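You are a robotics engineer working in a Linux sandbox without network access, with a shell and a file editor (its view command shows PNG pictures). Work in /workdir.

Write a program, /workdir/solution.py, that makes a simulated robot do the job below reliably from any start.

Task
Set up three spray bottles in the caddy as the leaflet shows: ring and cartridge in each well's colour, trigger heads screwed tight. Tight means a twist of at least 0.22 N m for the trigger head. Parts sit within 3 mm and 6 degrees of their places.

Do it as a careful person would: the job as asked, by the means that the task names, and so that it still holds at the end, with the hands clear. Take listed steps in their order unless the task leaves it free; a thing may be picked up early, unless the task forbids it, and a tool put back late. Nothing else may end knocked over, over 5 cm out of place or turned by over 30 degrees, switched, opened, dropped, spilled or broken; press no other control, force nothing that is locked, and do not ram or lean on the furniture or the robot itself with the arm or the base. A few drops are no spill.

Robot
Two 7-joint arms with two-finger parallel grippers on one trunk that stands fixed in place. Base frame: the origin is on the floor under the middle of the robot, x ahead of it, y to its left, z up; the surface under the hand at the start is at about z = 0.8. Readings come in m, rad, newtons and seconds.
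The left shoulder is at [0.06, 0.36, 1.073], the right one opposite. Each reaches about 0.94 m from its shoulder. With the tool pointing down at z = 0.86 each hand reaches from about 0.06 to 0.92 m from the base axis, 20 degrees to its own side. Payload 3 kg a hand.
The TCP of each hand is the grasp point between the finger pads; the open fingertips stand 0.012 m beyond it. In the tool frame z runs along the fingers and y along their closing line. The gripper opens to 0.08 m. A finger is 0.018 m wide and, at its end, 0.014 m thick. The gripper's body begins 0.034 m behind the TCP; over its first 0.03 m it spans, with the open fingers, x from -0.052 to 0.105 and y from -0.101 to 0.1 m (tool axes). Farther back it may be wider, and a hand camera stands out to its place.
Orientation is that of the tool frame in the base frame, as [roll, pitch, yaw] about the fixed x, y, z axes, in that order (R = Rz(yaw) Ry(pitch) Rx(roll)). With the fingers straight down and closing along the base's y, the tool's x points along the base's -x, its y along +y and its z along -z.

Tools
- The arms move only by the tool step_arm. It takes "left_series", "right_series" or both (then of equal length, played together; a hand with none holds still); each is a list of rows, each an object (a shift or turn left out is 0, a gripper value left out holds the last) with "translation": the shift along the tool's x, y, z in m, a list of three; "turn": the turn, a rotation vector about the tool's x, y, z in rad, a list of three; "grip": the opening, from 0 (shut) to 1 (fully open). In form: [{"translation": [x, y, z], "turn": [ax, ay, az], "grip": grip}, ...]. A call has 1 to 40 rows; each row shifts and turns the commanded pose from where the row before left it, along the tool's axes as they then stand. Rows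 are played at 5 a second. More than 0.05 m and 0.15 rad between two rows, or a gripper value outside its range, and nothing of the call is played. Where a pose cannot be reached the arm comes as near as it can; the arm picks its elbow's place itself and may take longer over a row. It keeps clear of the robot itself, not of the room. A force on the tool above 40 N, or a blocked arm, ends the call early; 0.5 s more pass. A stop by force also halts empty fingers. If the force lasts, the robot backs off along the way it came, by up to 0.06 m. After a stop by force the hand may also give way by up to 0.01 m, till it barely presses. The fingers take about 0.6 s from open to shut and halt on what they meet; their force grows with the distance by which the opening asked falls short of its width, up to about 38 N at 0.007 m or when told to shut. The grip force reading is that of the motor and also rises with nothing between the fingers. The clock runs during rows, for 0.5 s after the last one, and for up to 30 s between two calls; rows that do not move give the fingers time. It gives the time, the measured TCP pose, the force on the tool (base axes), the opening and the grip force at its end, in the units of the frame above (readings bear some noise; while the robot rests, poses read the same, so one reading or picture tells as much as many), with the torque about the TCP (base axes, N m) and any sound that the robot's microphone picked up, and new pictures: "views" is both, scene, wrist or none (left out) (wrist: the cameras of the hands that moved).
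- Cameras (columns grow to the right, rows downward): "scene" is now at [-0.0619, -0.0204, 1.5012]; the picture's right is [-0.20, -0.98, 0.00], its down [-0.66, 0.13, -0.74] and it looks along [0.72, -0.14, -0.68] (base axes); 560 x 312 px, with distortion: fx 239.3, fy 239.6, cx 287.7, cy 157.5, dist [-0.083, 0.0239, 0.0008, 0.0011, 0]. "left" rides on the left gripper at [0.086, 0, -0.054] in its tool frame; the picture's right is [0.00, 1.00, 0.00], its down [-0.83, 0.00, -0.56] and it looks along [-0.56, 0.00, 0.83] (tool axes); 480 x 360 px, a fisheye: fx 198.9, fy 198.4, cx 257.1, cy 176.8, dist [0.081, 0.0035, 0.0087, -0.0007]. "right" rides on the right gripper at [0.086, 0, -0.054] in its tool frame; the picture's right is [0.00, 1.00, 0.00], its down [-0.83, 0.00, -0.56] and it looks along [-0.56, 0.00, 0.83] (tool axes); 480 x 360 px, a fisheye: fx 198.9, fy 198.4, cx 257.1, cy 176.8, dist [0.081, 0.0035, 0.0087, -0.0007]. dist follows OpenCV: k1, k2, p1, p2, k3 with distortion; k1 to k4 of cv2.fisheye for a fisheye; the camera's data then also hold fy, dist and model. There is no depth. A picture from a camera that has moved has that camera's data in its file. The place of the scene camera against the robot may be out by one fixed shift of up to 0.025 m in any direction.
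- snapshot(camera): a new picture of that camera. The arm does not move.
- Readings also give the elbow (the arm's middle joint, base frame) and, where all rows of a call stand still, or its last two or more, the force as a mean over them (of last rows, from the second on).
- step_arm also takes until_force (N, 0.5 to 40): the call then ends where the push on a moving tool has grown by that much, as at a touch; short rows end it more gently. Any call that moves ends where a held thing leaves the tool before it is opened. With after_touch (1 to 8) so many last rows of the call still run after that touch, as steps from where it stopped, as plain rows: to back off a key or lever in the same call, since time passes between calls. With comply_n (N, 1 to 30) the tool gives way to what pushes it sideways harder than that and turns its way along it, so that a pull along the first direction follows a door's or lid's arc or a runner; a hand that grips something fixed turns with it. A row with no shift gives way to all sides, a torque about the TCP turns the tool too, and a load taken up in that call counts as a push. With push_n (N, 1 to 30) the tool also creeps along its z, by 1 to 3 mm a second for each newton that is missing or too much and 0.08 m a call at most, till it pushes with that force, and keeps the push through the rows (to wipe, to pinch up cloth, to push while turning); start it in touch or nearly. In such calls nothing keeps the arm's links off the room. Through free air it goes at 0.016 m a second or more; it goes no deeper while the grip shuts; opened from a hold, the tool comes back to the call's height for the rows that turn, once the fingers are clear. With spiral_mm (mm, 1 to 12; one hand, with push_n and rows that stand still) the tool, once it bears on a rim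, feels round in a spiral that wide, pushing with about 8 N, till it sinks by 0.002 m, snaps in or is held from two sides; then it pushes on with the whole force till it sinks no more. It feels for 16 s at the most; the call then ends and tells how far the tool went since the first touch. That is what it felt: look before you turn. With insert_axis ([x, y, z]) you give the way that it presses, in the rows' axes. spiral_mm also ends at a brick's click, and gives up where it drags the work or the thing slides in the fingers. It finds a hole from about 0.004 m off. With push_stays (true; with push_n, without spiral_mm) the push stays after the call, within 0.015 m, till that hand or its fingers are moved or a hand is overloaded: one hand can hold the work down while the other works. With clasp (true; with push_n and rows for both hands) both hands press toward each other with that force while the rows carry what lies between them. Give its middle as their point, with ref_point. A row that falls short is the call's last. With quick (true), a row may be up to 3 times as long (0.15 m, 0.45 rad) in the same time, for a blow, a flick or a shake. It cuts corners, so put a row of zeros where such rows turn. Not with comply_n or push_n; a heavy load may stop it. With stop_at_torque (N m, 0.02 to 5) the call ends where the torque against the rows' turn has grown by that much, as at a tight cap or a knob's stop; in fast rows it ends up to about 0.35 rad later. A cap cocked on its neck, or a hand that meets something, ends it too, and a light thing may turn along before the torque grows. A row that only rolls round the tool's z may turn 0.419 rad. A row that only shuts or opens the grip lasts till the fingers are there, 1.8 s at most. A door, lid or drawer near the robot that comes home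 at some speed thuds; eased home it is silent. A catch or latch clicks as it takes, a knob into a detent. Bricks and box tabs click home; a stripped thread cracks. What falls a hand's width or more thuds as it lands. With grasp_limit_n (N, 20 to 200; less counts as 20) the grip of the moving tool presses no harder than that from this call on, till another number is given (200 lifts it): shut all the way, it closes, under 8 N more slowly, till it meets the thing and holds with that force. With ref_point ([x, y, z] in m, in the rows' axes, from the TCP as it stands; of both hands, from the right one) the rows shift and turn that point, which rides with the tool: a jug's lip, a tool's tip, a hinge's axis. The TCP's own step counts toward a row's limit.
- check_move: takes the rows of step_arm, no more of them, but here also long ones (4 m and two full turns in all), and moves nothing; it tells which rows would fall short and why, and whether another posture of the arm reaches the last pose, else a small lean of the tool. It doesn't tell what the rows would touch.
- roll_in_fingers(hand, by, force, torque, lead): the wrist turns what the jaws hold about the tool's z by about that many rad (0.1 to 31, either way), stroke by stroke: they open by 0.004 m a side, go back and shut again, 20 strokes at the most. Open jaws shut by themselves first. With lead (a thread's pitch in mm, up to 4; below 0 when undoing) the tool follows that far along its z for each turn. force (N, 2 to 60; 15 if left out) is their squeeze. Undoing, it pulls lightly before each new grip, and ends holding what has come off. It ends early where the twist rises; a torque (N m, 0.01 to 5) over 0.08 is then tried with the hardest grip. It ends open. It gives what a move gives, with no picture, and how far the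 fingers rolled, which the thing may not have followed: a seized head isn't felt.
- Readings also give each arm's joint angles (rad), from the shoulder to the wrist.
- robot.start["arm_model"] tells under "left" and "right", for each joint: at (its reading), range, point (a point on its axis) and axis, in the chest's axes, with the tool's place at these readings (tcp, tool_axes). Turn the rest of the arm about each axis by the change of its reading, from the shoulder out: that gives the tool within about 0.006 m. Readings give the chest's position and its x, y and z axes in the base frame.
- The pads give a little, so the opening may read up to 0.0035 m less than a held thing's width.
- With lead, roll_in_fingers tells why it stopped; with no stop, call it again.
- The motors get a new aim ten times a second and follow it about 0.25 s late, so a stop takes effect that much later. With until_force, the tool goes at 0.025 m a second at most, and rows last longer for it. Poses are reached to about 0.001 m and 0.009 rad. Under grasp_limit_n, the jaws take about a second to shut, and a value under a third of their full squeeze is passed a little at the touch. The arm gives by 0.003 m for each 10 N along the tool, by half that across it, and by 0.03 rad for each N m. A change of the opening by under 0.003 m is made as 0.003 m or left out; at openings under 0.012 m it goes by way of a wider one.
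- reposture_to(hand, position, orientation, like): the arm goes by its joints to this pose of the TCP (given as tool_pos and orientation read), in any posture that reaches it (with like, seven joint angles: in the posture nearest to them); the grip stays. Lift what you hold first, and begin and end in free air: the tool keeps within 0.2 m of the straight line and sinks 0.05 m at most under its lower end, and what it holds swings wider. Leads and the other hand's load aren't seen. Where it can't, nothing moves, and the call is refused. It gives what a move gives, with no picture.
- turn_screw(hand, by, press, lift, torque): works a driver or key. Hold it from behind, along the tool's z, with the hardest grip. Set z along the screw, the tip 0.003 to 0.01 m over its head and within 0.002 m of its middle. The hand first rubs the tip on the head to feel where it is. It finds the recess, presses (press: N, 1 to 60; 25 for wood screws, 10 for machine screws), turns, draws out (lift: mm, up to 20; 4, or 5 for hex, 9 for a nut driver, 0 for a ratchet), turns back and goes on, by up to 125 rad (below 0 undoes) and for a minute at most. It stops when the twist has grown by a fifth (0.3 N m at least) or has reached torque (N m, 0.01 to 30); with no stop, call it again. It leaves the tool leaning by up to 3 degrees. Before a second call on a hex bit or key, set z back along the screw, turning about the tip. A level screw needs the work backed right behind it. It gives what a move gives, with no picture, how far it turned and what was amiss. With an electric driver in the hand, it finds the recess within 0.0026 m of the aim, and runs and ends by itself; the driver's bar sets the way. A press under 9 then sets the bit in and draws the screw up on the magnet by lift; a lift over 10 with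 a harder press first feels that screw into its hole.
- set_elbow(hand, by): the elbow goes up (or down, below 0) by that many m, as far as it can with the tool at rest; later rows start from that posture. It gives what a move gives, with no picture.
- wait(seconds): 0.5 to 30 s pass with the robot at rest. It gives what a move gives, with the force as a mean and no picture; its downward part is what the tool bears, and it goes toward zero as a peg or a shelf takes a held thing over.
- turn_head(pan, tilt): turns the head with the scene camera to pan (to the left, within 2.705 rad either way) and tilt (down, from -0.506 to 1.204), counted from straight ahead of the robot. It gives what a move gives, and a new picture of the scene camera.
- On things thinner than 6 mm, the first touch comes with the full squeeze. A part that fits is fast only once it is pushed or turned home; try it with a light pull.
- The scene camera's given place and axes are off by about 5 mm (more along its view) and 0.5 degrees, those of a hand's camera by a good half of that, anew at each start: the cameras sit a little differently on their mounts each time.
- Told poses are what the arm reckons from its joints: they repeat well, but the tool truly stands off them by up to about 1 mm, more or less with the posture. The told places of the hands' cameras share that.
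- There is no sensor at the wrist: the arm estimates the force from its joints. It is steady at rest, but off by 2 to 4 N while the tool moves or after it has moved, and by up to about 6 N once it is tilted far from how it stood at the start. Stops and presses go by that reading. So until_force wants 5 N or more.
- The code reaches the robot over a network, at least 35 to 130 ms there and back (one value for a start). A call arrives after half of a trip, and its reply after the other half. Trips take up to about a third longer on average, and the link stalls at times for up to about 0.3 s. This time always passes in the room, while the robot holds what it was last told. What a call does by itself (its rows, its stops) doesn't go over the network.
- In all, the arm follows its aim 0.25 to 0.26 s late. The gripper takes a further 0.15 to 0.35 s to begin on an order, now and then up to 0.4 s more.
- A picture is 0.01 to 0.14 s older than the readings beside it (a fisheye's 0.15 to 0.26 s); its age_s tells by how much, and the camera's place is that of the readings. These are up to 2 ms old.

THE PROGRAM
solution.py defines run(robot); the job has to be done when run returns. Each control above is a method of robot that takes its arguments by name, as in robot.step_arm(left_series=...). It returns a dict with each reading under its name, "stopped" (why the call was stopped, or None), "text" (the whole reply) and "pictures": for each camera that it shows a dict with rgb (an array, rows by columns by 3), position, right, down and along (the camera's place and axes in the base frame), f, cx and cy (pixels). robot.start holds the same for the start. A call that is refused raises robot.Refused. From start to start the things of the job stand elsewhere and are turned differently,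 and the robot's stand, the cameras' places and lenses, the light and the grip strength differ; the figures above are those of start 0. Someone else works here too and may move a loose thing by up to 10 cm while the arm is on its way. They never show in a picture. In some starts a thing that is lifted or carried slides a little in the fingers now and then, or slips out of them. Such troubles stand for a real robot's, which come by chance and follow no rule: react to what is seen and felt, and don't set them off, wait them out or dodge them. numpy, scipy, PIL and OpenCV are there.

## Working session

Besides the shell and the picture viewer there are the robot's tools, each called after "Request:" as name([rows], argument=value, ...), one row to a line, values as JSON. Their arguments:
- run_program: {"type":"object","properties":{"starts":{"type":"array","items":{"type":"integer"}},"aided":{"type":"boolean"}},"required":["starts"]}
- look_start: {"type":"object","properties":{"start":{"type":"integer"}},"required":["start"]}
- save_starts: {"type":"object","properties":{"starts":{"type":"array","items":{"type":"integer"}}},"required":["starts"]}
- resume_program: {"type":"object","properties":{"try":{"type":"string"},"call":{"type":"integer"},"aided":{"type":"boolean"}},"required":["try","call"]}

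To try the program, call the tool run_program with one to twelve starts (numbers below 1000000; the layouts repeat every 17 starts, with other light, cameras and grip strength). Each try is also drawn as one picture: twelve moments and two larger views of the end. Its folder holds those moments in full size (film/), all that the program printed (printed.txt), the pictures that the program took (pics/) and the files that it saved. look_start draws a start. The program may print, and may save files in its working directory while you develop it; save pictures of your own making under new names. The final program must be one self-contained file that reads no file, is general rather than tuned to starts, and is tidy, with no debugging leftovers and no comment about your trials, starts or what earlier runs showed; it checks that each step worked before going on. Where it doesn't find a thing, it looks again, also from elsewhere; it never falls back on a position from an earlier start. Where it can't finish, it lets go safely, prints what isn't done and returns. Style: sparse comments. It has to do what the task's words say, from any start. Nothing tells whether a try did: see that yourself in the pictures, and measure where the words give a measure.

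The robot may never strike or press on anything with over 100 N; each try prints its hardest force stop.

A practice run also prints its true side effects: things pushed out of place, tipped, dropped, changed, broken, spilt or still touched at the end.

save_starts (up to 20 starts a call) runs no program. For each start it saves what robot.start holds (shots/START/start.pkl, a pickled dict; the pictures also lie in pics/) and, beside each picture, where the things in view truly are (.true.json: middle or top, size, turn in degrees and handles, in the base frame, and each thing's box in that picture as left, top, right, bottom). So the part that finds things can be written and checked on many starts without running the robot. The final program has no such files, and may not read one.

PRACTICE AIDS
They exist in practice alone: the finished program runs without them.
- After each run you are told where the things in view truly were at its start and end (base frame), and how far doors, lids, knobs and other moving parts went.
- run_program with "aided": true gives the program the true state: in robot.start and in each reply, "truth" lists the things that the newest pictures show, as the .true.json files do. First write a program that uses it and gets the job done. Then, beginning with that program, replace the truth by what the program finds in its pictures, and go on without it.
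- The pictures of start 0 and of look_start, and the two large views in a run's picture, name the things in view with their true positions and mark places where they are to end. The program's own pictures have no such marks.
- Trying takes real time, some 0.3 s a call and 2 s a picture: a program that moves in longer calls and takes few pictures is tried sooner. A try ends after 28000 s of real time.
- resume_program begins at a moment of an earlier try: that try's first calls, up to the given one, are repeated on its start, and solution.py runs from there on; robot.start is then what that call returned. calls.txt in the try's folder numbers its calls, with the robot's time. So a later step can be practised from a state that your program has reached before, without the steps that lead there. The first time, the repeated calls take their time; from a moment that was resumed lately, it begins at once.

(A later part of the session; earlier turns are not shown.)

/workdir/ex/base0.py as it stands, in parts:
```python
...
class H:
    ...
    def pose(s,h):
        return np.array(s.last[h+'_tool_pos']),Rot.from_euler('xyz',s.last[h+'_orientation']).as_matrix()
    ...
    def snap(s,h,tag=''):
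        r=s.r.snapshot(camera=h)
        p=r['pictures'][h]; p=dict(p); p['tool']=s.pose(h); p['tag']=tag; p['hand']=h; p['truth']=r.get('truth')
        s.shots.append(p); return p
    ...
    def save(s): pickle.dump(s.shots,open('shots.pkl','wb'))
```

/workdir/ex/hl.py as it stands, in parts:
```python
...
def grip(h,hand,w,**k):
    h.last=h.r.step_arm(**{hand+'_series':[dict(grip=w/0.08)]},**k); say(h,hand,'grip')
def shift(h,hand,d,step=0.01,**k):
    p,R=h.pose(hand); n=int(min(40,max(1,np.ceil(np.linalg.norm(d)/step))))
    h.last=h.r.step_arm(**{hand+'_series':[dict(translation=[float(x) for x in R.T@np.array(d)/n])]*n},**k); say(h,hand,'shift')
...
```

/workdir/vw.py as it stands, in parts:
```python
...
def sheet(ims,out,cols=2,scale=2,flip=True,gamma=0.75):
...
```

```bash
cd /workdir; cat runs/012_start14/printed.txt | cut -c1-400
```

```text
grip [0.5363, -0.08, 0.9789] F [1.4, 1.1, -0.7] T [0.01, -0.06, -0.09] w 0.0405 0.0 t 172.4 []
shift [0.5354, -0.0789, 0.9996] F [0.0, 1.4, -2.1] T [-0.02, -0.13, -0.13] w 0.0405 0.1 t 173.4 []
turn j7=-1.73 [0.5349, -0.0791, 1.0001] F [1.7, 1.2, -1.0] T [-0.02, 0.06, -0.04] w 0.0405 0.0 t 175.5 []
  truth trigger head [0.545, -0.09, 0.906] 41.0 0 [0.828, 0.984]
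shift [0.535, -0.0788, 0.9748] F [0.4, 0.6, -1.0] T [0.1, -0.15, 0.01] w 0.0405 0.1 t 176.6 []
grip [0.535, -0.0787, 0.9749] F [0.5, 0.6, -1.0] T [0.1, -0.15, 0.02] w 0.019 27.0 t 177.7 []
turn j7=1.40 [0.5359, -0.0799, 0.9729] F [1.4, -1.7, 8.8] T [-0.39, -0.1, 0.03] w 0.019 26.6 t 181.5 []
  truth trigger head [0.527, -0.069, 0.905] -140.0 0 [0.827, 0.983]
grip [0.5358, -0.0798, 0.9731] F [0.9, 1.6, -1.4] T [-0.14, -0.12, 0.03] w 0.0401 0.2 t 183.1 []
shift [0.5352, -0.0791, 0.9954] F [2.2, 0.0, -1.7] T [0.16, 0.0, 0.02] w 0.0401 0.0 t 184.1 []
turn j7=-1.73 [0.5352, -0.0793, 0.9949] F [0.9, 0.1, -0.5] T [0.13, -0.15, -0.14] w 0.0401 0.1 t 186.2 []
  truth trigger head [0.526, -0.071, 0.905] -130.0 0 [0.827, 0.983]
shift [0.5355, -0.0796, 0.969] F [1.3, 0.0, 0.3] T [0.17, -0.09, 0.0] w 0.0401 0.0 t 187.3 []
grip [0.5356, -0.0796, 0.9691] F [0.5, 0.4, 0.3] T [0.12, -0.17, -0.07] w 0.0217 27.2 t 188.4 []
turn j7=0.79 [0.5357, -0.0788, 0.9676] F [1.2, 0.3, -0.4] T [-0.07, 0.1, -0.11] w 0.0217 27.0 t 193.0 ['stopped in row 15 (right hand): the torque grew by the amount asked; the commanded pose is now the measured one']
  truth trigger head [0.549, -0.08, 0.904] 85.0 0 [0.826, 0.982]
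still [0.536, -0.079, 0.9676] F [1.2, 0.6, -0.8] T [-0.05, 0.11, -0.1] w 0.0217 27.2 t 194.5 []
  truth square bottle [0.536, -0.079, 0.874] 93.0 0 [0.816, 0.932]
  truth bottle caddy [0.535, -0.179, 0.833] -90.0 0 [0.812, 0.853]
```

```bash
cd /workdir; cat > ex/e11.py <<'EOF'
def run(robot):
    h=H(robot); r='right'; W=[0.535,-0.079]
    def rep():
        t=h.snap(r)['truth']; o=''
        for n in ('trigger','square','bottle caddy','board'):
            x=[a for a in t if n in a['name']]; x.sort(key=lambda x:np.linalg.norm(np.array(x['centre'])[:2]-W))
            if x: o+=' %s %s %s'%(n[:6],x[0]['centre'],x[0]['yaw'])
        print('   ',o)
    for k in range(14):
        h.last=robot.step_arm(right_series=[dict(turn=[0,0,0.035])]*2+[{}]*3,push_n=10,push_stays=True)
        L=h.last; print(k,'j7 %.3f'%L['right_joint angles'][6],L['right_tool_pos'],L['right_wrist_force'],L['right_torque'],L['right_gripper_width'],L['stopped'],[l for l in L['text'].split('\n') if 'sound' in l or 'heard' in l]); rep()
    print(h.last['text'][:1500])
EOF
cat ex/base0.py ex/kin0.py ex/hl.py ex/e11.py > solution.py; tail -2 runs/012_start14/calls.txt
```

```text
165 194.5 s snapshot
166 194.6 s snapshot
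```

Request:
resume_program(try="012_start14", call=166, aided=true)

```text
start 14: the program ran to its end; ended at 217 s after 28 calls; force stops 0; side effects: caddy head1 is still touched; picture: runs/013_start14/film.png
truly, at the start (base frame, m): square bottle middle [0.416, -0.118, 0.87], turned 83.0 degrees; red code ring middle [0.526, -0.458, 0.818], turned 45.0 degrees; red refill cartridge middle [0.419, -0.332, 0.836], turned 67.0 degrees; square bottle middle [0.452, 0.271, 0.825], turned -179.0 degrees; blue code ring middle [0.626, -0.541, 0.818], turned 53.0 degrees; blue refill cartridge middle [0.69, -0.468, 0.836], turned -82.0 degrees; square bottle middle [0.478, 0.089, 0.87], turned -39.0 degrees; green code ring middle [0.436, -0.225, 0.818], turned 171.0 degrees; green refill cartridge middle [0.641, -0.234, 0.836], turned 0.0 degrees; trigger head middle [0.724, -0.276, 0.824], turned -13.0 degrees; trigger head middle [0.611, 0.08, 0.836], turned 161.0 degrees; trigger head middle [0.609, -0.113, 0.836], turned 84.0 degrees; bottle caddy middle [0.535, -0.18, 0.833], turned -90.0 degrees; bottle caddy leaflet middle [0.572, 0.481, 0.933], turned -88.0 degrees; bottle caddy board middle [0.57, -0.18, 0.863], turned -90.0 degrees
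truly, at the end (base frame, m): square bottle middle [0.537, -0.079, 0.873], turned 87.0 degrees; red code ring middle [0.537, -0.078, 0.907], turned 30.0 degrees; square bottle middle [0.452, 0.271, 0.825], turned -179.0 degrees; blue code ring middle [0.626, -0.541, 0.818], turned 53.0 degrees; blue refill cartridge middle [0.69, -0.468, 0.836], turned -82.0 degrees; square bottle middle [0.535, -0.179, 0.874], turned -90.0 degrees; green code ring middle [0.436, -0.225, 0.818], turned 171.0 degrees; green refill cartridge middle [0.641, -0.234, 0.836], turned 0.0 degrees; trigger head middle [0.724, -0.276, 0.824], turned -13.0 degrees; trigger head middle [0.543, -0.09, 0.903], turned 26.0 degrees; trigger head middle [0.609, -0.113, 0.836], turned 84.0 degrees; bottle caddy middle [0.536, -0.179, 0.833], turned -90.0 degrees; bottle caddy board middle [0.57, -0.18, 0.863], turned -90.0 degrees; sponge middle [0.841, -0.261, 0.816]; plastic tray middle [0.91, -0.04, 0.826], turned -90.0 degrees; blue-topped spray bottle middle [0.921, 0.019, 0.911], turned -97.0 degrees
0215 None []
     trigge [0.547, -0.087, 0.903] 51.0 square [0.537, -0.079, 0.873] 89.0 bottle [0.536, -0.179, 0.833] -90.0 board [0.57, -0.18, 0.863] -90.0
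8 j7 1.414 [0.5366, -0.0786, 0.9646] [0.5, -1.1, 10.4] [-0.08, 0.09, -0.04] 0.0215 None []
     trigge [0.546, -0.088, 0.903] 47.0 square [0.537, -0.079, 0.873] 88.0 bottle [0.536, -0.179, 0.833] -90.0 board [0.57, -0.18, 0.863] -90.0
9 j7 1.484 [0.5368, -0.0787, 0.9645] [0.0, -0.8, 10.4] [-0.02, 0.16, 0.0] 0.0215 None []
     trigge [0.546, -0.088, 0.903] 43.0 square [0.537, -0.079, 0.873] 88.0 bottle [0.536, -0.179, 0.833] -90.0 board [0.57, -0.18, 0.863] -90.0
10 j7 1.550 [0.537, -0.0787, 0.9646] [-2.3, -1.5, 13.3] [-0.1, 0.03, 0.12] 0.0215 None []
     trigge [0.545, -0.089, 0.903] 39.0 square [0.537, -0.079, 0.873] 88.0 bottle [0.536, -0.179, 0.833] -90.0 board [0.57, -0.18, 0.863] -90.0
11 j7 1.627 [0.5366, -0.0787, 0.9644] [-0.2, -0.4, 8.6] [0.02, 0.02, 0.06] 0.0215 None []
     trigge [0.544, -0.089, 0.903] 35.0 square [0.537, -0.079, 0.873] 87.0 bottle [0.536, -0.179, 0.833] -90.0 board [0.57, -0.18, 0.863] -90.0
12 j7 1.689 [0.5368, -0.0787, 0.9645] [0.0, 0.1, 5.5] [0.09, -0.16, -0.04] 0.0215 None []
     trigge [0.544, -0.09, 0.903] 31.0 square [0.537, -0.079, 0.873] 87.0 bottle [0.536, -0.179, 0.833] -90.0 board [0.57, -0.18, 0.863] -90.0
13 j7 1.766 [0.5365, -0.0789, 0.9644] [-0.9, 0.1, 10.0] [0.01, -0.06, 0.03] 0.0215 None []
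     trigge [0.543, -0.09, 0.903] 26.0 square [0.537, -0.079, 0.873] 87.0 bottle [0.536, -0.179, 0.833] -90.0 board [0.57, -0.18, 0.863] -90.0
clock: 217.3
left_tool_pos: [0.2996, 0.4, 1.2497]
left_orientation: [-3.142, 0.002, 3.14]
left_wrist_force: [-2.1, 1.4, 1.8]
left_mean force: [-2.04, 1.41, 1.8]
left_torque: [-0.09, -0.33, -0.24]
left_gripper_width: 0.08
left_grip_force: 0.1
left_joint angles: [-0.093, -0.969, -0.038, 2.395, -0.031, 1.712, -0.119]
left_elbow: [-0.1529, 0.3442, 1.3202]
right_tool_pos: [0.5365, -0.0789, 0.9644]
right_orientation: [3.136, 0.0, 1.899]
right_wrist_force: [-0.9, 0.1, 10.0]
right_mean force: [-0.76, -0.36, 9.84]
right_still pressing with: 10
right_torque: [0.01, -0.06, 0.03]
right_gripper_width: 0.0215
right_grip_force: 27.2
right_joint angles: [0.6, 0.147, -0.07, 2.178, 0.014, 0.812, 1.766]
right_elbow: [0.169, -0.292, 1.373]
right joints allow a turn about the tool's z of: [0.349, -5.411]
chest position: [-0.0002, -0.0002, 1.073]
chest axes: [[1.0, 0.0, 0.0002], [0.0, 1.0, 0.0], [-0.0002, 0.0, 1.0]]
head pan, tilt: [-0.145, 0.827]
```

```bash
cd /workdir; cat runs/013_start14/printed.txt | cut -c1-300
```

```text
0 j7 0.855 [0.5368, -0.0788, 0.9667] [0.8, 0.2, 6.6] [0.19, -0.01, -0.09] 0.0215 None []
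     trigge [0.55, -0.081, 0.903] 80.0 square [0.537, -0.079, 0.874] 92.0 bottle [0.535, -0.179, 0.833] -90.0 board [0.57, -0.18, 0.863] -90.0
1 j7 0.934 [0.5373, -0.0786, 0.9662] [0.4, 2.4, 9.0] [0.1, -0.1, 0.05] 0.0215 None []
     trigge [0.55, -0.082, 0.903] 75.0 square [0.537, -0.079, 0.874] 91.0 bottle [0.536, -0.179, 0.833] -90.0 board [0.57, -0.18, 0.863] -90.0
2 j7 1.002 [0.5373, -0.0789, 0.9654] [0.3, 1.0, 10.1] [0.22, 0.0, -0.09] 0.0215 None []
     trigge [0.549, -0.083, 0.903] 71.0 square [0.537, -0.079, 0.874] 90.0 bottle [0.536, -0.179, 0.833] -90.0 board [0.57, -0.18, 0.863] -90.0
3 j7 1.061 [0.5377, -0.0788, 0.9653] [-1.7, 1.3, 10.4] [0.01, -0.2, -0.01] 0.0215 None []
     trigge [0.549, -0.084, 0.903] 67.0 square [0.537, -0.079, 0.873] 90.0 bottle [0.536, -0.179, 0.833] -90.0 board [0.57, -0.18, 0.863] -90.0
4 j7 1.138 [0.5372, -0.0787, 0.9653] [-2.4, -0.5, 14.2] [-0.04, -0.03, -0.11] 0.0215 None []
     trigge [0.549, -0.084, 0.903] 63.0 square [0.537, -0.079, 0.874] 89.0 bottle [0.536, -0.179, 0.833] -90.0 board [0.57, -0.18, 0.863] -90.0
5 j7 1.206 [0.5366, -0.0785, 0.9649] [1.2, -0.3, 9.6] [-0.1, 0.06, 0.01] 0.0215 None []
     trigge [0.548, -0.085, 0.903] 59.0 square [0.537, -0.079, 0.874] 89.0 bottle [0.536, -0.179, 0.833] -90.0 board [0.57, -0.18, 0.863] -90.0
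6 j7 1.276 [0.5367, -0.0785, 0.9648] [-0.2, -0.4, 6.8] [0.11, -0.09, -0.05] 0.0215 None []
     trigge [0.548, -0.086, 0.903] 55.0 square [0.537, -0.079, 0.873] 89.0 bottle [0.536, -0.179, 0.833] -90.0 board [0.57, -0.18, 0.863] -90.0
7 j7 1.342 [0.5365, -0.0788, 0.9648] [0.5, 0.7, 8.5] [0.11, 0.1, 0.07] 0.0215 None []
     trigge [0.547, -0.087, 0.903] 51.0 square [0.537, -0.079, 0.873] 89.0 bottle [0.536, -0.179, 0.833] -90.0 board [0.57, -0.18, 0.863] -90.0
8 j7 1.414 [0.5366, -0.0786, 0.9646] [0.5, -1.1, 10.4] [-0.08, 0.09, -0.04] 0.0215 None []
     trigge [0.546, -0.088, 0.903] 47.0 square [0.537, -0.079, 0.873] 88.0 bottle [0.536, -0.179, 0.833] -90.0 board [0.57, -0.18, 0.863] -90.0
9 j7 1.484 [0.5368, -0.0787, 0.9645] [0.0, -0.8, 10.4] [-0.02, 0.16, 0.0] 0.0215 None []
     trigge [0.546, -0.088, 0.903] 43.0 square [0.537, -0.079, 0.873] 88.0 bottle [0.536, -0.179, 0.833] -90.0 board [0.57, -0.18, 0.863] -90.0
10 j7 1.550 [0.537, -0.0787, 0.9646] [-2.3, -1.5, 13.3] [-0.1, 0.03, 0.12] 0.0215 None []
     trigge [0.545, -0.089, 0.903] 39.0 square [0.537, -0.079, 0.873] 88.0 bottle [0.536, -0.179, 0.833] -90.0 board [0.57, -0.18, 0.863] -90.0
11 j7 1.627 [0.5366, -0.0787, 0.9644] [-0.2, -0.4, 8.6] [0.02, 0.02, 0.06] 0.0215 None []
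     trigge [0.544, -0.089, 0.903] 35.0 square [0.537, -0.079, 0.873] 87.0 bottle [0.536, -0.179, 0.833] -90.0 board [0.57, -0.18, 0.863] -90.0
12 j7 1.689 [0.5368, -0.0787, 0.9645] [0.0, 0.1, 5.5] [0.09, -0.16, -0.04] 0.0215 None []
     trigge [0.544, -0.09, 0.903] 31.0 square [0.537, -0.079, 0.873] 87.0 bottle [0.536, -0.179, 0.833] -90.0 board [0.57, -0.18, 0.863] -90.0
13 j7 1.766 [0.5365, -0.0789, 0.9644] [-0.9, 0.1, 10.0] [0.01, -0.06, 0.03] 0.0215 None []
     trigge [0.543, -0.09, 0.903] 26.0 square [0.537, -0.079, 0.873] 87.0 bottle [0.536, -0.179, 0.833] -90.0 board [0.57, -0.18, 0.863] -90.0
clock: 217.3
left_tool_pos: [0.2996, 0.4, 1.2497]
left_orientation: [-3.142, 0.002, 3.14]
left_wrist_force: [-2.1, 1.4, 1.8]
left_mean force: [-2.04, 1.41, 1.8]
left_torque: [-0.09, -0.33, -0.24]
left_gripper_width: 0.08
left_grip_force: 0.1
left_joint angles: [-0.093, -0.969, -0.038, 2.395, -0.031, 1.712, -0.119]
left_elbow: [-0.1529, 0.3442, 1.3202]
right_tool_pos: [0.5365, -0.0789, 0.9644]
right_orientation: [3.136, 0.0, 1.899]
right_wrist_force: [-0.9, 0.1, 10.0]
right_mean force: [-0.76, -0.36, 9.84]
right_still pressing with: 10
right_torque: [0.01, -0.06, 0.03]
right_gripper_width: 0.0215
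right_grip_force: 27.2
right_joint angles: [0.6, 0.147, -0.07, 2.178, 0.014, 0.812, 1.766]
right_elbow: [0.169, -0.292, 1.373]
right joints allow a turn about the tool's z of: [0.349, -5.411]
chest position: [-0.0002, -0.0002, 1.073]
chest axes: [[1.0, 0.0, 0.0002], [0.0, 1.0, 0.0], [-0.0002, 0.0, 1.0]]
head pan, tilt: [-0.145, 0.827]
```

```bash
cd /workdir
cat > ex/e12.py <<'EOF'
def turn(h,hand,a,n,dz=0,**k):
    h.last=h.r.step_arm(**{hand+'_series':[dict(turn=[0,0,a/n],translation=[0,0,dz/n])]*n},**k)
def run(robot):
    h=H(robot); r='right'; W=[0.535,-0.079]
    def rep():
        t=h.snap(r)['truth']; o=[]
        for n in ('trigger','square','bottle caddy'):
            x=[a for a in t if n in a['name']]; x.sort(key=lambda x:np.linalg.norm(np.array(x['centre'])[:2]-W))
            o+=[x[0]['yaw'] if x else None]
            if n=='trigger': o+=[x[0]['foot_top_z'][0]]
        return o
    for s in range(4):
        grip(h,r,0.04)
        shift(h,r,[0,0,0.026],0.013)
        turn(h,r,-np.pi,8)
        shift(h,r,[0,0,-0.024],0.013)
        grip(h,r,0)
        for k in range(12):
            h.last=robot.step_arm(right_series=[dict(turn=[0,0,np.pi/24])]*2+[{}]*2,push_n=10,push_stays=True)
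            L=h.last; o=rep(); print(s,k,'j7 %.3f'%L['right_joint angles'][6],L['right_tool_pos'][2],L['right_torque'][2],L['right_gripper_width'],L['stopped'],o,[l for l in L['text'].split('\n') if 'sound' in l or 'heard' in l])
            if o[3] is not None and abs(o[3]+90)>=2 or L['right_gripper_width']>0.024: h.save(); return
EOF
cat ex/base0.py ex/kin0.py ex/hl.py ex/e12.py > solution.py; tail -1 runs/013_start14/calls.txt
```

```text
194 217.4 s snapshot
```

Request:
resume_program(try="013_start14", call=194, aided=true)

```text
start 14: the program ran to its end; ended at 249 s after 36 calls; force stops 0; side effects: caddy head1 is still touched; picture: runs/014_start14/film.png
truly, at the start (base frame, m): square bottle middle [0.416, -0.118, 0.87], turned 83.0 degrees; red code ring middle [0.526, -0.458, 0.818], turned 45.0 degrees; red refill cartridge middle [0.419, -0.332, 0.836], turned 67.0 degrees; square bottle middle [0.452, 0.271, 0.825], turned -179.0 degrees; blue code ring middle [0.626, -0.541, 0.818], turned 53.0 degrees; blue refill cartridge middle [0.69, -0.468, 0.836], turned -82.0 degrees; square bottle middle [0.478, 0.089, 0.87], turned -39.0 degrees; green code ring middle [0.436, -0.225, 0.818], turned 171.0 degrees; green refill cartridge middle [0.641, -0.234, 0.836], turned 0.0 degrees; trigger head middle [0.724, -0.276, 0.824], turned -13.0 degrees; trigger head middle [0.611, 0.08, 0.836], turned 161.0 degrees; trigger head middle [0.609, -0.113, 0.836], turned 84.0 degrees; bottle caddy middle [0.535, -0.18, 0.833], turned -90.0 degrees; bottle caddy leaflet middle [0.572, 0.481, 0.933], turned -88.0 degrees; bottle caddy board middle [0.57, -0.18, 0.863], turned -90.0 degrees
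truly, at the end (base frame, m): square bottle middle [0.536, -0.079, 0.874], turned 87.0 degrees; red code ring middle [0.537, -0.079, 0.908], turned 41.0 degrees; square bottle middle [0.452, 0.271, 0.825], turned -179.0 degrees; blue code ring middle [0.626, -0.541, 0.818], turned 53.0 degrees; blue refill cartridge middle [0.69, -0.468, 0.836], turned -82.0 degrees; square bottle middle [0.529, -0.179, 0.874], turned -94.0 degrees; green code ring middle [0.436, -0.225, 0.818], turned 171.0 degrees; green refill cartridge middle [0.641, -0.234, 0.836], turned 0.0 degrees; trigger head middle [0.724, -0.276, 0.824], turned -13.0 degrees; trigger head middle [0.536, -0.066, 0.905], turned -177.0 degrees; trigger head middle [0.62, -0.112, 0.836], turned 88.0 degrees; bottle caddy middle [0.53, -0.179, 0.833], turned -93.0 degrees; bottle caddy board middle [0.57, -0.18, 0.863], turned -90.0 degrees; sponge middle [0.841, -0.261, 0.816]; plastic tray middle [0.91, -0.04, 0.826], turned -90.0 degrees; blue-topped spray bottle middle [0.921, 0.019, 0.911], turned -97.0 degrees
grip [0.5365, -0.0792, 0.959] F [0.3, 1.0, -1.3] T [-0.07, -0.09, -0.05] w 0.0405 0.0 t 218.6 []
shift [0.5365, -0.0791, 0.985] F [0.5, 0.4, -2.0] T [0.08, 0.04, -0.03] w 0.0405 0.1 t 219.5 []
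shift [0.5359, -0.0786, 0.9614] F [0.4, 1.2, -0.5] T [0.04, -0.03, 0.06] w 0.0397 0.1 t 222.7 []
grip [0.5359, -0.0786, 0.9616] F [0.6, 1.1, -1.4] T [0.0, 0.01, 0.04] w 0.0 21.4 t 224.2 []
0 0 j7 -1.087 0.9527 0.1 0.0 None [30.0, 0.824, 90.0, -90.0] []
0 1 j7 -0.815 0.9501 0.04 0.0 None [29.0, 0.822, 90.0, -90.0] []
0 2 j7 -0.559 0.9507 0.17 0.0 None [29.0, 0.822, 89.0, -90.0] []
0 3 j7 -0.300 0.951 0.29 0.0 None [36.0, 0.821, 89.0, -90.0] []
0 4 j7 -0.045 0.9395 0.02 0.0 None [43.0, 0.821, 89.0, -90.0] []
0 5 j7 0.218 0.9385 0.26 0.0 None [43.0, 0.82, 89.0, -90.0] []
0 6 j7 0.478 0.9399 0.15 0.0 None [52.0, 0.82, 89.0, -90.0] []
0 7 j7 0.738 0.9403 0.06 0.0 None [57.0, 0.82, 89.0, -90.0] []
0 8 j7 0.991 0.94 -0.01 0.0 None [65.0, 0.821, 89.0, -90.0] []
0 9 j7 1.251 0.9401 0.23 0.0 None [70.0, 0.821, 89.0, -90.0] []
0 10 j7 1.503 0.9389 0.06 0.0 None [91.0, 0.82, 89.0, -90.0] []
0 11 j7 1.752 0.9383 0.07 0.0 None [101.0, 0.82, 89.0, -90.0] []
grip [0.5368, -0.0771, 0.9385] F [-2.4, 3.0, 9.9] T [0.12, -0.66, 0.07] w 0.0399 0.0 t 242.5 []
shift [0.5368, -0.0786, 0.958] F [-0.3, 2.0, -2.3] T [0.05, -0.08, -0.07] w 0.0399 0.0 t 243.4 []
shift [0.5374, -0.0762, 0.9468] F [-4.6, -0.7, 23.5] T [0.38, -0.01, -0.06] w 0.0401 0.1 t 246.6 []
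grip [0.5363, -0.0769, 0.9465] F [-5.7, 0.0, 23.1] T [0.11, 0.38, -0.06] w 0.0346 26.1 t 247.7 []
1 0 j7 -1.100 0.9466 -0.02 0.0346 None [-177.0, 0.826, 87.0, -93.0] []
```

```bash
cd /workdir; cat runs/014_start14/printed.txt | cut -c1-200
```

```text
grip [0.5365, -0.0792, 0.959] F [0.3, 1.0, -1.3] T [-0.07, -0.09, -0.05] w 0.0405 0.0 t 218.6 []
shift [0.5365, -0.0791, 0.985] F [0.5, 0.4, -2.0] T [0.08, 0.04, -0.03] w 0.0405 0.1 t 219.5 []
shift [0.5359, -0.0786, 0.9614] F [0.4, 1.2, -0.5] T [0.04, -0.03, 0.06] w 0.0397 0.1 t 222.7 []
grip [0.5359, -0.0786, 0.9616] F [0.6, 1.1, -1.4] T [0.0, 0.01, 0.04] w 0.0 21.4 t 224.2 []
0 0 j7 -1.087 0.9527 0.1 0.0 None [30.0, 0.824, 90.0, -90.0] []
0 1 j7 -0.815 0.9501 0.04 0.0 None [29.0, 0.822, 90.0, -90.0] []
0 2 j7 -0.559 0.9507 0.17 0.0 None [29.0, 0.822, 89.0, -90.0] []
0 3 j7 -0.300 0.951 0.29 0.0 None [36.0, 0.821, 89.0, -90.0] []
0 4 j7 -0.045 0.9395 0.02 0.0 None [43.0, 0.821, 89.0, -90.0] []
0 5 j7 0.218 0.9385 0.26 0.0 None [43.0, 0.82, 89.0, -90.0] []
0 6 j7 0.478 0.9399 0.15 0.0 None [52.0, 0.82, 89.0, -90.0] []
0 7 j7 0.738 0.9403 0.06 0.0 None [57.0, 0.82, 89.0, -90.0] []
0 8 j7 0.991 0.94 -0.01 0.0 None [65.0, 0.821, 89.0, -90.0] []
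0 9 j7 1.251 0.9401 0.23 0.0 None [70.0, 0.821, 89.0, -90.0] []
0 10 j7 1.503 0.9389 0.06 0.0 None [91.0, 0.82, 89.0, -90.0] []
0 11 j7 1.752 0.9383 0.07 0.0 None [101.0, 0.82, 89.0, -90.0] []
grip [0.5368, -0.0771, 0.9385] F [-2.4, 3.0, 9.9] T [0.12, -0.66, 0.07] w 0.0399 0.0 t 242.5 []
shift [0.5368, -0.0786, 0.958] F [-0.3, 2.0, -2.3] T [0.05, -0.08, -0.07] w 0.0399 0.0 t 243.4 []
shift [0.5374, -0.0762, 0.9468] F [-4.6, -0.7, 23.5] T [0.38, -0.01, -0.06] w 0.0401 0.1 t 246.6 []
grip [0.5363, -0.0769, 0.9465] F [-5.7, 0.0, 23.1] T [0.11, 0.38, -0.06] w 0.0346 26.1 t 247.7 []
1 0 j7 -1.100 0.9466 -0.02 0.0346 None [-177.0, 0.826, 87.0, -93.0] []
```

```bash
cd /workdir; python3 -c "
import pickle,vw
S=pickle.load(open('runs/014_start14/shots.pkl','rb'))
print(len(S))
vw.sheet([S[i]['rgb'] for i in (0,2,4,7,11,12)],'v/a.png',cols=3,scale=1.3)
for s in S: print([(t['centre'],t['yaw'],t['tilt'],t['foot_top_z']) for t in s['truth'] if t['name']=='trigger head' and t['centre'][2]>.87])
"; ls runs/014_start14/film; cat runs/014_start14/calls.txt | tail -37 | head -8
```

```text
13
[([0.566, -0.09, 0.908], 30.0, 15, [0.824, 0.992])]
[([0.567, -0.092, 0.907], 29.0, 16, [0.822, 0.991])]
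[([0.567, -0.095, 0.907], 29.0, 16, [0.822, 0.992])]
[([0.567, -0.095, 0.907], 36.0, 16, [0.821, 0.993])]
[([0.571, -0.092, 0.907], 43.0, 17, [0.821, 0.994])]
[([0.571, -0.094, 0.907], 43.0, 17, [0.82, 0.993])]
[([0.571, -0.092, 0.906], 52.0, 16, [0.82, 0.993])]
[([0.571, -0.092, 0.906], 57.0, 16, [0.82, 0.993])]
[([0.571, -0.09, 0.906], 65.0, 15, [0.821, 0.992])]
[([0.574, -0.089, 0.906], 70.0, 16, [0.821, 0.992])]
[([0.577, -0.085, 0.907], 91.0, 18, [0.82, 0.994])]
[([0.576, -0.083, 0.907], 101.0, 18, [0.82, 0.994])]
[([0.536, -0.066, 0.905], -177.0, 1, [0.826, 0.983])]
00_195s.png
01_195s.png
02_206s.png
03_206s.png
04_217s.png
05_217s.png
06_230s.png
07_230s.png
08_242s.png
09_242s.png
10_249s.png
11_249s.png
194 217.4 s snapshot
195 218.6 s step_arm
196 219.5 s step_arm
197 221.7 s step_arm
198 222.7 s step_arm
199 224.2 s step_arm
200 225.6 s step_arm
201 225.6 s snapshot
```

View /workdir/v/a.png

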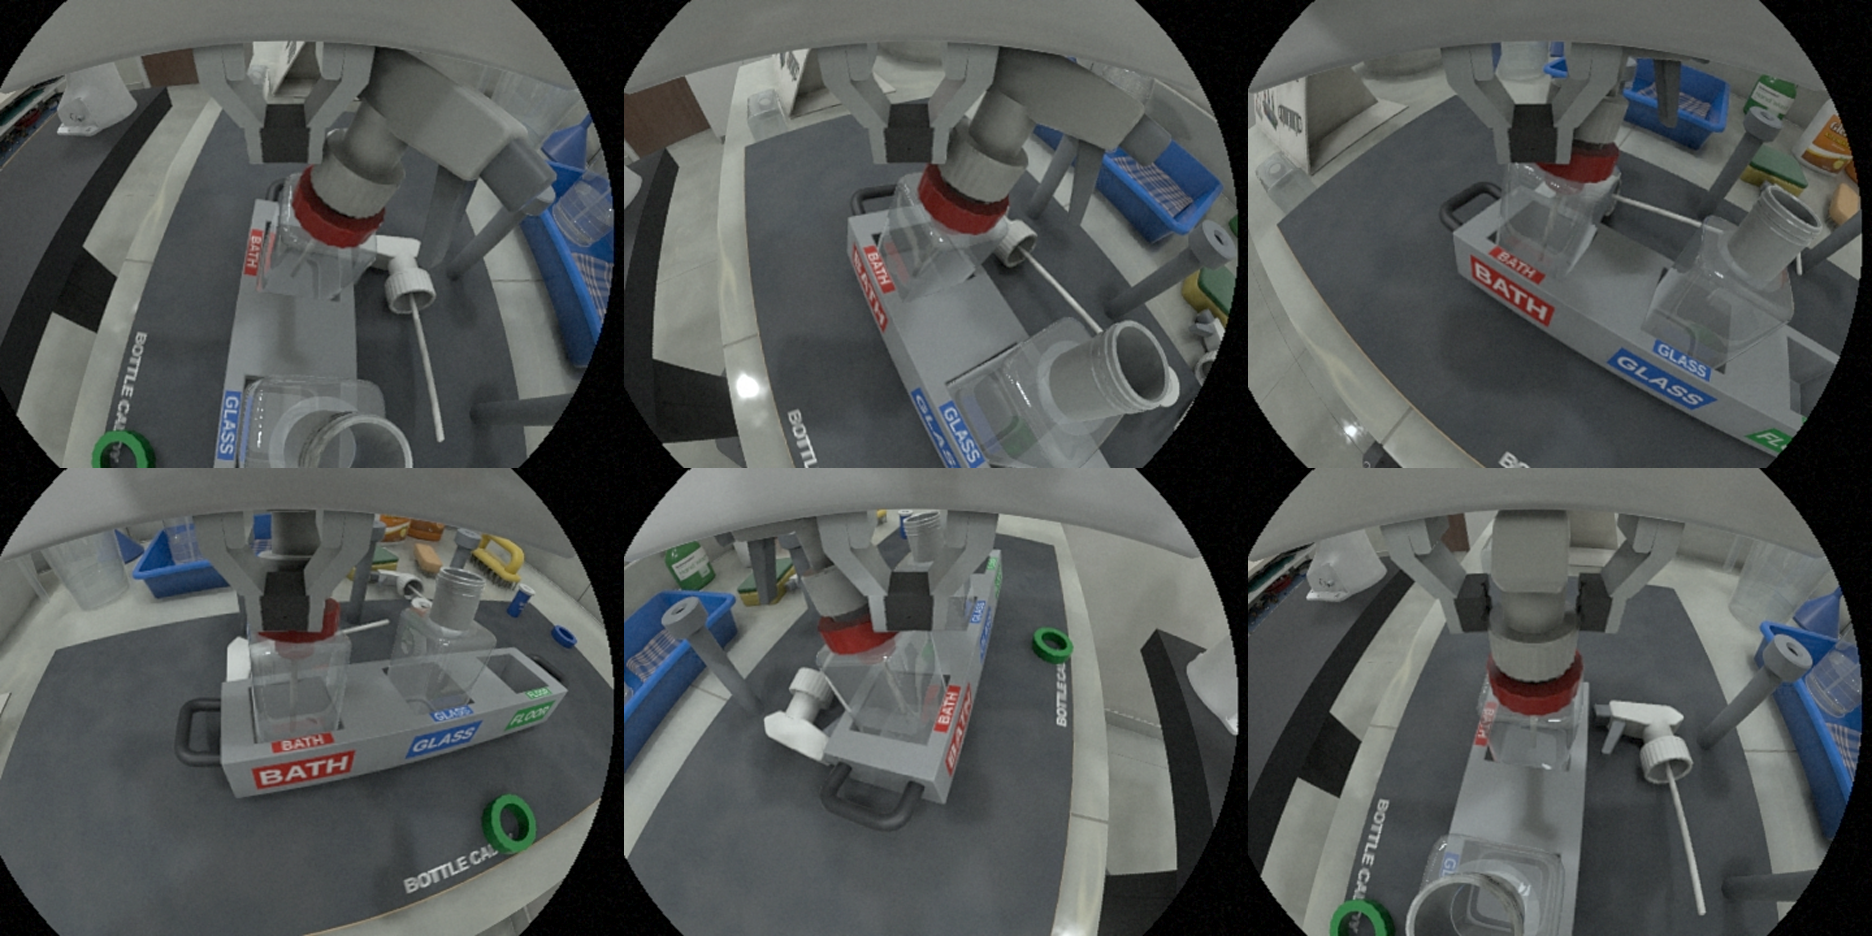

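```bash
cd /workdir; python3 - <<'EOF'
s=open('ex/e12.py').read()
s=s.replace("shift(h,r,[0,0,0.026],0.013)","shift(h,r,[0,0,1.005-h.pose(r)[0][2]],0.02)").replace("shift(h,r,[0,0,-0.024],0.013)","shift(h,r,[0,0,0.970-h.pose(r)[0][2]],0.015)")
s=s.replace("        grip(h,r,0.04)\n","        shift(h,r,[0,0,0.002]); grip(h,r,0.04)\n")
open('ex/e12.py','w').write(s)
EOF
cat ex/base0.py ex/kin0.py ex/hl.py ex/e12.py > solution.py
```

```text
(no output)
```

Request:
resume_program(try="013_start14", call=194, aided=true)

```text
start 14: the program ran to its end; ended at 228 s after 10 calls; force stops 0; side effects: caddy head1 is still touched; picture: runs/015_start14/film.png
truly, at the start (base frame, m): square bottle middle [0.416, -0.118, 0.87], turned 83.0 degrees; red code ring middle [0.526, -0.458, 0.818], turned 45.0 degrees; red refill cartridge middle [0.419, -0.332, 0.836], turned 67.0 degrees; square bottle middle [0.452, 0.271, 0.825], turned -179.0 degrees; blue code ring middle [0.626, -0.541, 0.818], turned 53.0 degrees; blue refill cartridge middle [0.69, -0.468, 0.836], turned -82.0 degrees; square bottle middle [0.478, 0.089, 0.87], turned -39.0 degrees; green code ring middle [0.436, -0.225, 0.818], turned 171.0 degrees; green refill cartridge middle [0.641, -0.234, 0.836], turned 0.0 degrees; trigger head middle [0.724, -0.276, 0.824], turned -13.0 degrees; trigger head middle [0.611, 0.08, 0.836], turned 161.0 degrees; trigger head middle [0.609, -0.113, 0.836], turned 84.0 degrees; bottle caddy middle [0.535, -0.18, 0.833], turned -90.0 degrees; bottle caddy leaflet middle [0.572, 0.481, 0.933], turned -88.0 degrees; bottle caddy board middle [0.57, -0.18, 0.863], turned -90.0 degrees
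truly, at the end (base frame, m): square bottle middle [0.536, -0.075, 0.873], turned 70.0 degrees; red code ring middle [0.536, -0.075, 0.908], turned 13.0 degrees; square bottle middle [0.452, 0.271, 0.825], turned -179.0 degrees; blue code ring middle [0.626, -0.541, 0.818], turned 53.0 degrees; blue refill cartridge middle [0.69, -0.468, 0.836], turned -82.0 degrees; square bottle middle [0.513, -0.173, 0.874], turned -102.0 degrees; green code ring middle [0.436, -0.225, 0.818], turned 171.0 degrees; green refill cartridge middle [0.641, -0.234, 0.836], turned 0.0 degrees; trigger head middle [0.724, -0.276, 0.824], turned -13.0 degrees; trigger head middle [0.538, -0.088, 0.903], turned 7.0 degrees; trigger head middle [0.61, -0.114, 0.836], turned 80.0 degrees; bottle caddy middle [0.513, -0.172, 0.833], turned -103.0 degrees; bottle caddy board middle [0.57, -0.18, 0.863], turned -90.0 degrees; sponge middle [0.841, -0.261, 0.816]; blue-topped spray bottle middle [0.921, 0.019, 0.911], turned -97.0 degrees; plastic tray middle [0.91, -0.04, 0.826], turned -90.0 degrees
shift [0.5366, -0.0788, 0.9645] F [0.1, 0.0, 5.7] T [-0.02, -0.17, 0.06] w 0.0215 27.0 t 218.1 []
grip [0.5367, -0.0788, 0.9653] F [1.6, 1.2, -0.7] T [0.02, -0.07, 0.06] w 0.0405 0.0 t 220.2 []
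shift [0.5365, -0.0789, 1.0011] F [-0.3, 1.0, -1.8] T [0.13, -0.3, -0.09] w 0.0405 0.1 t 221.1 []
shift [0.5368, -0.079, 0.9698] F [0.7, 1.7, -0.4] T [-0.01, -0.04, 0.02] w 0.0405 0.1 t 224.4 []
grip [0.5363, -0.0791, 0.9699] F [0.1, 2.1, -0.9] T [0.0, -0.07, 0.04] w 0.0213 27.1 t 225.6 []
0 0 j7 -1.115 0.9683 0.8 0.0228 None [19.0, 0.825, 82.0, -91.0] []
0 1 j7 -0.853 0.9678 0.64 0.0241 None [7.0, 0.824, 70.0, -103.0] []
```

```bash
cd /workdir; cat runs/015_start14/printed.txt | cut -c1-200
```

```text
shift [0.5366, -0.0788, 0.9645] F [0.1, 0.0, 5.7] T [-0.02, -0.17, 0.06] w 0.0215 27.0 t 218.1 []
grip [0.5367, -0.0788, 0.9653] F [1.6, 1.2, -0.7] T [0.02, -0.07, 0.06] w 0.0405 0.0 t 220.2 []
shift [0.5365, -0.0789, 1.0011] F [-0.3, 1.0, -1.8] T [0.13, -0.3, -0.09] w 0.0405 0.1 t 221.1 []
shift [0.5368, -0.079, 0.9698] F [0.7, 1.7, -0.4] T [-0.01, -0.04, 0.02] w 0.0405 0.1 t 224.4 []
grip [0.5363, -0.0791, 0.9699] F [0.1, 2.1, -0.9] T [0.0, -0.07, 0.04] w 0.0213 27.1 t 225.6 []
0 0 j7 -1.115 0.9683 0.8 0.0228 None [19.0, 0.825, 82.0, -91.0] []
0 1 j7 -0.853 0.9678 0.64 0.0241 None [7.0, 0.824, 70.0, -103.0] []
```

```bash
cd /workdir
sed -n '112,128p' runs/011_start14/calls.txt
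cat > ex/e13.py <<'EOF'
def run(robot):
    h=H(robot); r='right'; W=np.array([0.535,-0.079,0]); D=DELTA
    def rep():
        t=h.snap(r)['truth']; o=[]
        for n in ('trigger','square','bottle caddy'):
            x=[a for a in t if n in a['name']]; x.sort(key=lambda x:np.linalg.norm(np.array(x['centre'])[:2]-W[:2]))
            o+=[x[0]['yaw'] if x else None]
            if n=='trigger': o+=[x[0]['foot_top_z'][0],x[0]['tilt']]
        return o
    def step(rows,**k):
        h.last=L=robot.step_arm(right_series=rows,**k)
        print('j7 %.3f'%L['right_joint angles'][6],L['right_tool_pos'],L['right_wrist_force'][2],L['right_torque'][2],L['right_gripper_width'],(L['stopped'] or '')[:60],[l for l in L['text'].split('\n') if 'sound' in l or 'heard' in l])
    j7=lambda:h.last['right_joint angles'][6]
    step([dict(turn=[0,0,np.radians(D)/5])]*5)
    shift(h,r,[0,0,-0.115],0.01); shift(h,r,[0,0,-0.03],0.003,until_force=8); print(rep())
    total=0
    for s in range(12):
        if j7()>1.8:
            z=h.pose(r)[0][2]
            step([dict(grip=.5)]+[{}]*2+[dict(translation=[0,0,(z-1.008)/2])]*2+[{}]+[dict(turn=[0,0,-np.pi/8])]*8+[{}]+[dict(translation=[0,0,(1.008-.971)/3])]*3+[{}]+[dict(grip=0)]); print(rep())
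        a=j7(); fast=total<5.5
        n=int(min(40,np.ceil((1.95-a)/(.2 if fast else .07))));d=min((1.95-a)/n,.2 if fast else .07)
        step([dict(turn=[0,0,d])]*n,push_n=10,stop_at_torque=.3); total+=j7()-a; print('total',round(np.degrees(total)),rep())
        if h.last['right_torque'][2]>.25: break
    for k in range(3):
        step([dict(turn=[0,0,.03])]+[{}]*2,push_n=10); print(rep())
    step([dict(grip=.5)]+[{}]*2); print(rep())
EOF
(cat ex/base0.py ex/kin0.py ex/hl.py; echo "DELTA=60"; cat ex/e13.py) > solution.py
```

```text
112 140.0 s snapshot
113 141.3 s step_arm
114 143.4 s reposture_to
115 143.4 s snapshot
116 145.6 s step_arm
117 146.8 s step_arm
118 146.8 s snapshot
119 149.4 s step_arm
120 149.4 s snapshot
121 150.9 s reposture_to
122 152.1 s step_arm
123 152.1 s snapshot
124 153.3 s step_arm
125 153.3 s snapshot
126 157.1 s step_arm
127 157.2 s snapshot
128 160.7 s step_arm
```

Request:
resume_program(try="011_start14", call=123, aided=true)

```text
start 14: the program ran to its end; ended at 215 s after 42 calls; force stops 0; side effects: none; picture: runs/016_start14/film.png
truly, at the start (base frame, m): square bottle middle [0.416, -0.118, 0.87], turned 83.0 degrees; red code ring middle [0.526, -0.458, 0.818], turned 45.0 degrees; red refill cartridge middle [0.419, -0.332, 0.836], turned 67.0 degrees; square bottle middle [0.452, 0.271, 0.825], turned -179.0 degrees; blue code ring middle [0.626, -0.541, 0.818], turned 53.0 degrees; blue refill cartridge middle [0.69, -0.468, 0.836], turned -82.0 degrees; square bottle middle [0.478, 0.089, 0.87], turned -39.0 degrees; green code ring middle [0.436, -0.225, 0.818], turned 171.0 degrees; green refill cartridge middle [0.641, -0.234, 0.836], turned 0.0 degrees; trigger head middle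 [0.724, -0.276, 0.824], turned -13.0 degrees; trigger head middle [0.611, 0.08, 0.836], turned 161.0 degrees; trigger head middle [0.609, -0.113, 0.836], turned 84.0 degrees; bottle caddy middle [0.535, -0.18, 0.833], turned -90.0 degrees; bottle caddy leaflet middle [0.572, 0.481, 0.933], turned -88.0 degrees; bottle caddy board middle [0.57, -0.18, 0.863], turned -90.0 degrees
truly, at the end (base frame, m): square bottle middle [0.537, -0.079, 0.874], turned 82.0 degrees; red code ring middle [0.537, -0.079, 0.908], turned 26.0 degrees; red refill cartridge middle [0.537, -0.079, 0.911], turned 59.0 degrees; square bottle middle [0.452, 0.271, 0.825], turned -179.0 degrees; blue code ring middle [0.626, -0.541, 0.818], turned 53.0 degrees; blue refill cartridge middle [0.69, -0.468, 0.836], turned -82.0 degrees; square bottle middle [0.531, -0.179, 0.874], turned -93.0 degrees; green code ring middle [0.436, -0.225, 0.818], turned 171.0 degrees; green refill cartridge middle [0.641, -0.234, 0.836], turned 0.0 degrees; trigger head middle [0.724, -0.276, 0.824], turned -13.0 degrees; trigger head middle [0.528, -0.088, 0.904], turned -44.0 degrees; trigger head middle [0.609, -0.113, 0.836], turned 84.0 degrees; bottle caddy middle [0.531, -0.179, 0.833], turned -93.0 degrees; bottle caddy board middle [0.57, -0.18, 0.863], turned -90.0 degrees; sponge middle [0.841, -0.261, 0.816]; plastic tray middle [0.91, -0.04, 0.826], turned -90.0 degrees
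truly, parts that move: blue nozzle turns from 0 (shut) to 90 (open) degrees: 0 at the start, 0 to 0 on the way, 0 at the end; kitchen cleaner trigger turns from 0 (shut) to 20 (open) degrees: -0 at the start, -0 to -0 on the way, -0 at the end
-1.4] T [-0.11, -0.3, -0.04] w 0.0184 26.8 t 158.8 ["stopped in row 8 (right hand): the force on the tool changed by as much as was asked; the commanded pose now lies on the row's line, as far along as the tool got"]
[-140.0, 0.83, 1, 91.0, -90.0]
j7 1.930 [0.5366, -0.0805, 0.9787] 10.1 0.06 0.0184  []
total 208 [10.0, 0.828, 2, 88.0, -90.0]
j7 -1.201 [0.5352, -0.0795, 0.9653] -1.2 0.02 0.0219  []
[11.0, 0.829, 0, 89.0, -90.0]
j7 1.920 [0.5363, -0.0796, 0.9637] 9.5 -0.03 0.0219  []
total 387 [-169.0, 0.827, 0, 87.0, -90.0]
j7 -1.197 [0.5349, -0.0794, 0.9658] -0.6 0.11 0.0219  []
[-169.0, 0.827, 0, 87.0, -90.0]
j7 1.578 [0.536, -0.0792, 0.9639] 13.3 -0.09 0.0219  []
total 546 [31.0, 0.826, 0, 85.0, -90.0]
j7 1.941 [0.5359, -0.0789, 0.9614] 20.6 -0.07 0.0219  []
total 567 [15.0, 0.825, 0, 85.0, -90.0]
j7 -1.169 [0.5352, -0.0791, 0.9659] 0.0 -0.11 0.0215  []
[15.0, 0.826, 0, 85.0, -90.0]
j7 -0.185 [0.5361, -0.0795, 0.9651] 0.9 -0.12 0.0215 stopped in row 16 (right hand): the torque grew by the amoun []
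total 623 [-41.0, 0.825, 0, 85.0, -90.0]
j7 -0.162 [0.5361, -0.0794, 0.9653] 1.0 -0.04 0.0217 stopped in row 2 (right hand): the torque grew by the amount []
total 625 [-41.0, 0.825, 0, 85.0, -90.0]
j7 -0.141 [0.5361, -0.0794, 0.9654] 1.6 0.12 0.0217 stopped in row 2 (right hand): the torque grew by the amount []
total 626 [-41.0, 0.825, 0, 84.0, -90.0]
j7 -0.122 [0.536, -0.0792, 0.9654] 1.6 0.01 0.0219 stopped in row 2 (right hand): the torque grew by the amount []
total 627 [-42.0, 0.825, 0, 84.0, -91.0]
j7 -0.112 [0.5359, -0.0792, 0.9655] -0.7 0.08 0.0219 stopped in row 2 (right hand): the torque grew by the amount []
total 628 [-43.0, 0.825, 0, 83.0, -91.0]
j7 -0.106 [0.536, -0.0791, 0.9656] -1.8 0.19 0.0219 stopped in row 2 (right hand): the torque grew by the amount []
total 628 [-43.0, 0.825, 0, 83.0, -92.0]
j7 -0.086 [0.5361, -0.079, 0.9655] 0.3 0.18 0.022 stopped in row 2 (right hand): the torque grew by the amount []
total 629 [-44.0, 0.825, 0, 82.0, -92.0]
j7 -0.075 [0.5361, -0.0791, 0.9656] -0.5 0.12 0.022 stopped in row 2 (right hand): the torque grew by the amount []
total 630 [-44.0, 0.825, 0, 81.0, -93.0]
j7 -0.058 [0.5364, -0.0785, 0.965] 9.1 0.52 0.0219  []
[-45.0, 0.825, 0, 81.0, -93.0]
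j7 -0.037 [0.5366, -0.0784, 0.9646] 8.8 0.7 0.022  []
[-46.0, 0.825, 0, 80.0, -93.0]
j7 -0.012 [0.5369, -0.0785, 0.9644] 10.8 0.9 0.0224  []
[-46.0, 0.825, 0, 80.0, -93.0]
j7 -0.023 [0.5366, -0.0786, 0.9655] -1.8 0.13 0.0403  []
[-44.0, 0.826, 0, 82.0, -93.0]
```

```bash
cd /workdir; cat runs/016_start14/printed.txt | cut -c1-200; (cat ex/base0.py ex/kin0.py ex/hl.py; echo "DELTA=-35"; cat ex/e13.py) > solution.py
```

```text
j7 -1.745 [0.5355, -0.0793, 1.1104] -1.5 -0.23 0.0184  []
shift [0.5352, -0.0789, 0.9946] F [1.0, 0.6, -1.1] T [-0.03, -0.13, 0.03] w 0.0184 26.7 t 156.7 []
shift [0.5347, -0.0781, 0.9805] F [0.2, 0.5, -1.4] T [-0.11, -0.3, -0.04] w 0.0184 26.8 t 158.8 ["stopped in row 8 (right hand): the force on the tool changed by as much as was asked; the commanded po
[-140.0, 0.83, 1, 91.0, -90.0]
j7 1.930 [0.5366, -0.0805, 0.9787] 10.1 0.06 0.0184  []
total 208 [10.0, 0.828, 2, 88.0, -90.0]
j7 -1.201 [0.5352, -0.0795, 0.9653] -1.2 0.02 0.0219  []
[11.0, 0.829, 0, 89.0, -90.0]
j7 1.920 [0.5363, -0.0796, 0.9637] 9.5 -0.03 0.0219  []
total 387 [-169.0, 0.827, 0, 87.0, -90.0]
j7 -1.197 [0.5349, -0.0794, 0.9658] -0.6 0.11 0.0219  []
[-169.0, 0.827, 0, 87.0, -90.0]
j7 1.578 [0.536, -0.0792, 0.9639] 13.3 -0.09 0.0219  []
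total 546 [31.0, 0.826, 0, 85.0, -90.0]
j7 1.941 [0.5359, -0.0789, 0.9614] 20.6 -0.07 0.0219  []
total 567 [15.0, 0.825, 0, 85.0, -90.0]
j7 -1.169 [0.5352, -0.0791, 0.9659] 0.0 -0.11 0.0215  []
[15.0, 0.826, 0, 85.0, -90.0]
j7 -0.185 [0.5361, -0.0795, 0.9651] 0.9 -0.12 0.0215 stopped in row 16 (right hand): the torque grew by the amoun []
total 623 [-41.0, 0.825, 0, 85.0, -90.0]
j7 -0.162 [0.5361, -0.0794, 0.9653] 1.0 -0.04 0.0217 stopped in row 2 (right hand): the torque grew by the amount []
total 625 [-41.0, 0.825, 0, 85.0, -90.0]
j7 -0.141 [0.5361, -0.0794, 0.9654] 1.6 0.12 0.0217 stopped in row 2 (right hand): the torque grew by the amount []
total 626 [-41.0, 0.825, 0, 84.0, -90.0]
j7 -0.122 [0.536, -0.0792, 0.9654] 1.6 0.01 0.0219 stopped in row 2 (right hand): the torque grew by the amount []
total 627 [-42.0, 0.825, 0, 84.0, -91.0]
j7 -0.112 [0.5359, -0.0792, 0.9655] -0.7 0.08 0.0219 stopped in row 2 (right hand): the torque grew by the amount []
total 628 [-43.0, 0.825, 0, 83.0, -91.0]
j7 -0.106 [0.536, -0.0791, 0.9656] -1.8 0.19 0.0219 stopped in row 2 (right hand): the torque grew by the amount []
total 628 [-43.0, 0.825, 0, 83.0, -92.0]
j7 -0.086 [0.5361, -0.079, 0.9655] 0.3 0.18 0.022 stopped in row 2 (right hand): the torque grew by the amount []
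total 629 [-44.0, 0.825, 0, 82.0, -92.0]
j7 -0.075 [0.5361, -0.0791, 0.9656] -0.5 0.12 0.022 stopped in row 2 (right hand): the torque grew by the amount []
total 630 [-44.0, 0.825, 0, 81.0, -93.0]
j7 -0.058 [0.5364, -0.0785, 0.965] 9.1 0.52 0.0219  []
[-45.0, 0.825, 0, 81.0, -93.0]
j7 -0.037 [0.5366, -0.0784, 0.9646] 8.8 0.7 0.022  []
[-46.0, 0.825, 0, 80.0, -93.0]
j7 -0.012 [0.5369, -0.0785, 0.9644] 10.8 0.9 0.0224  []
[-46.0, 0.825, 0, 80.0, -93.0]
j7 -0.023 [0.5366, -0.0786, 0.9655] -1.8 0.13 0.0403  []
[-44.0, 0.826, 0, 82.0, -93.0]
```

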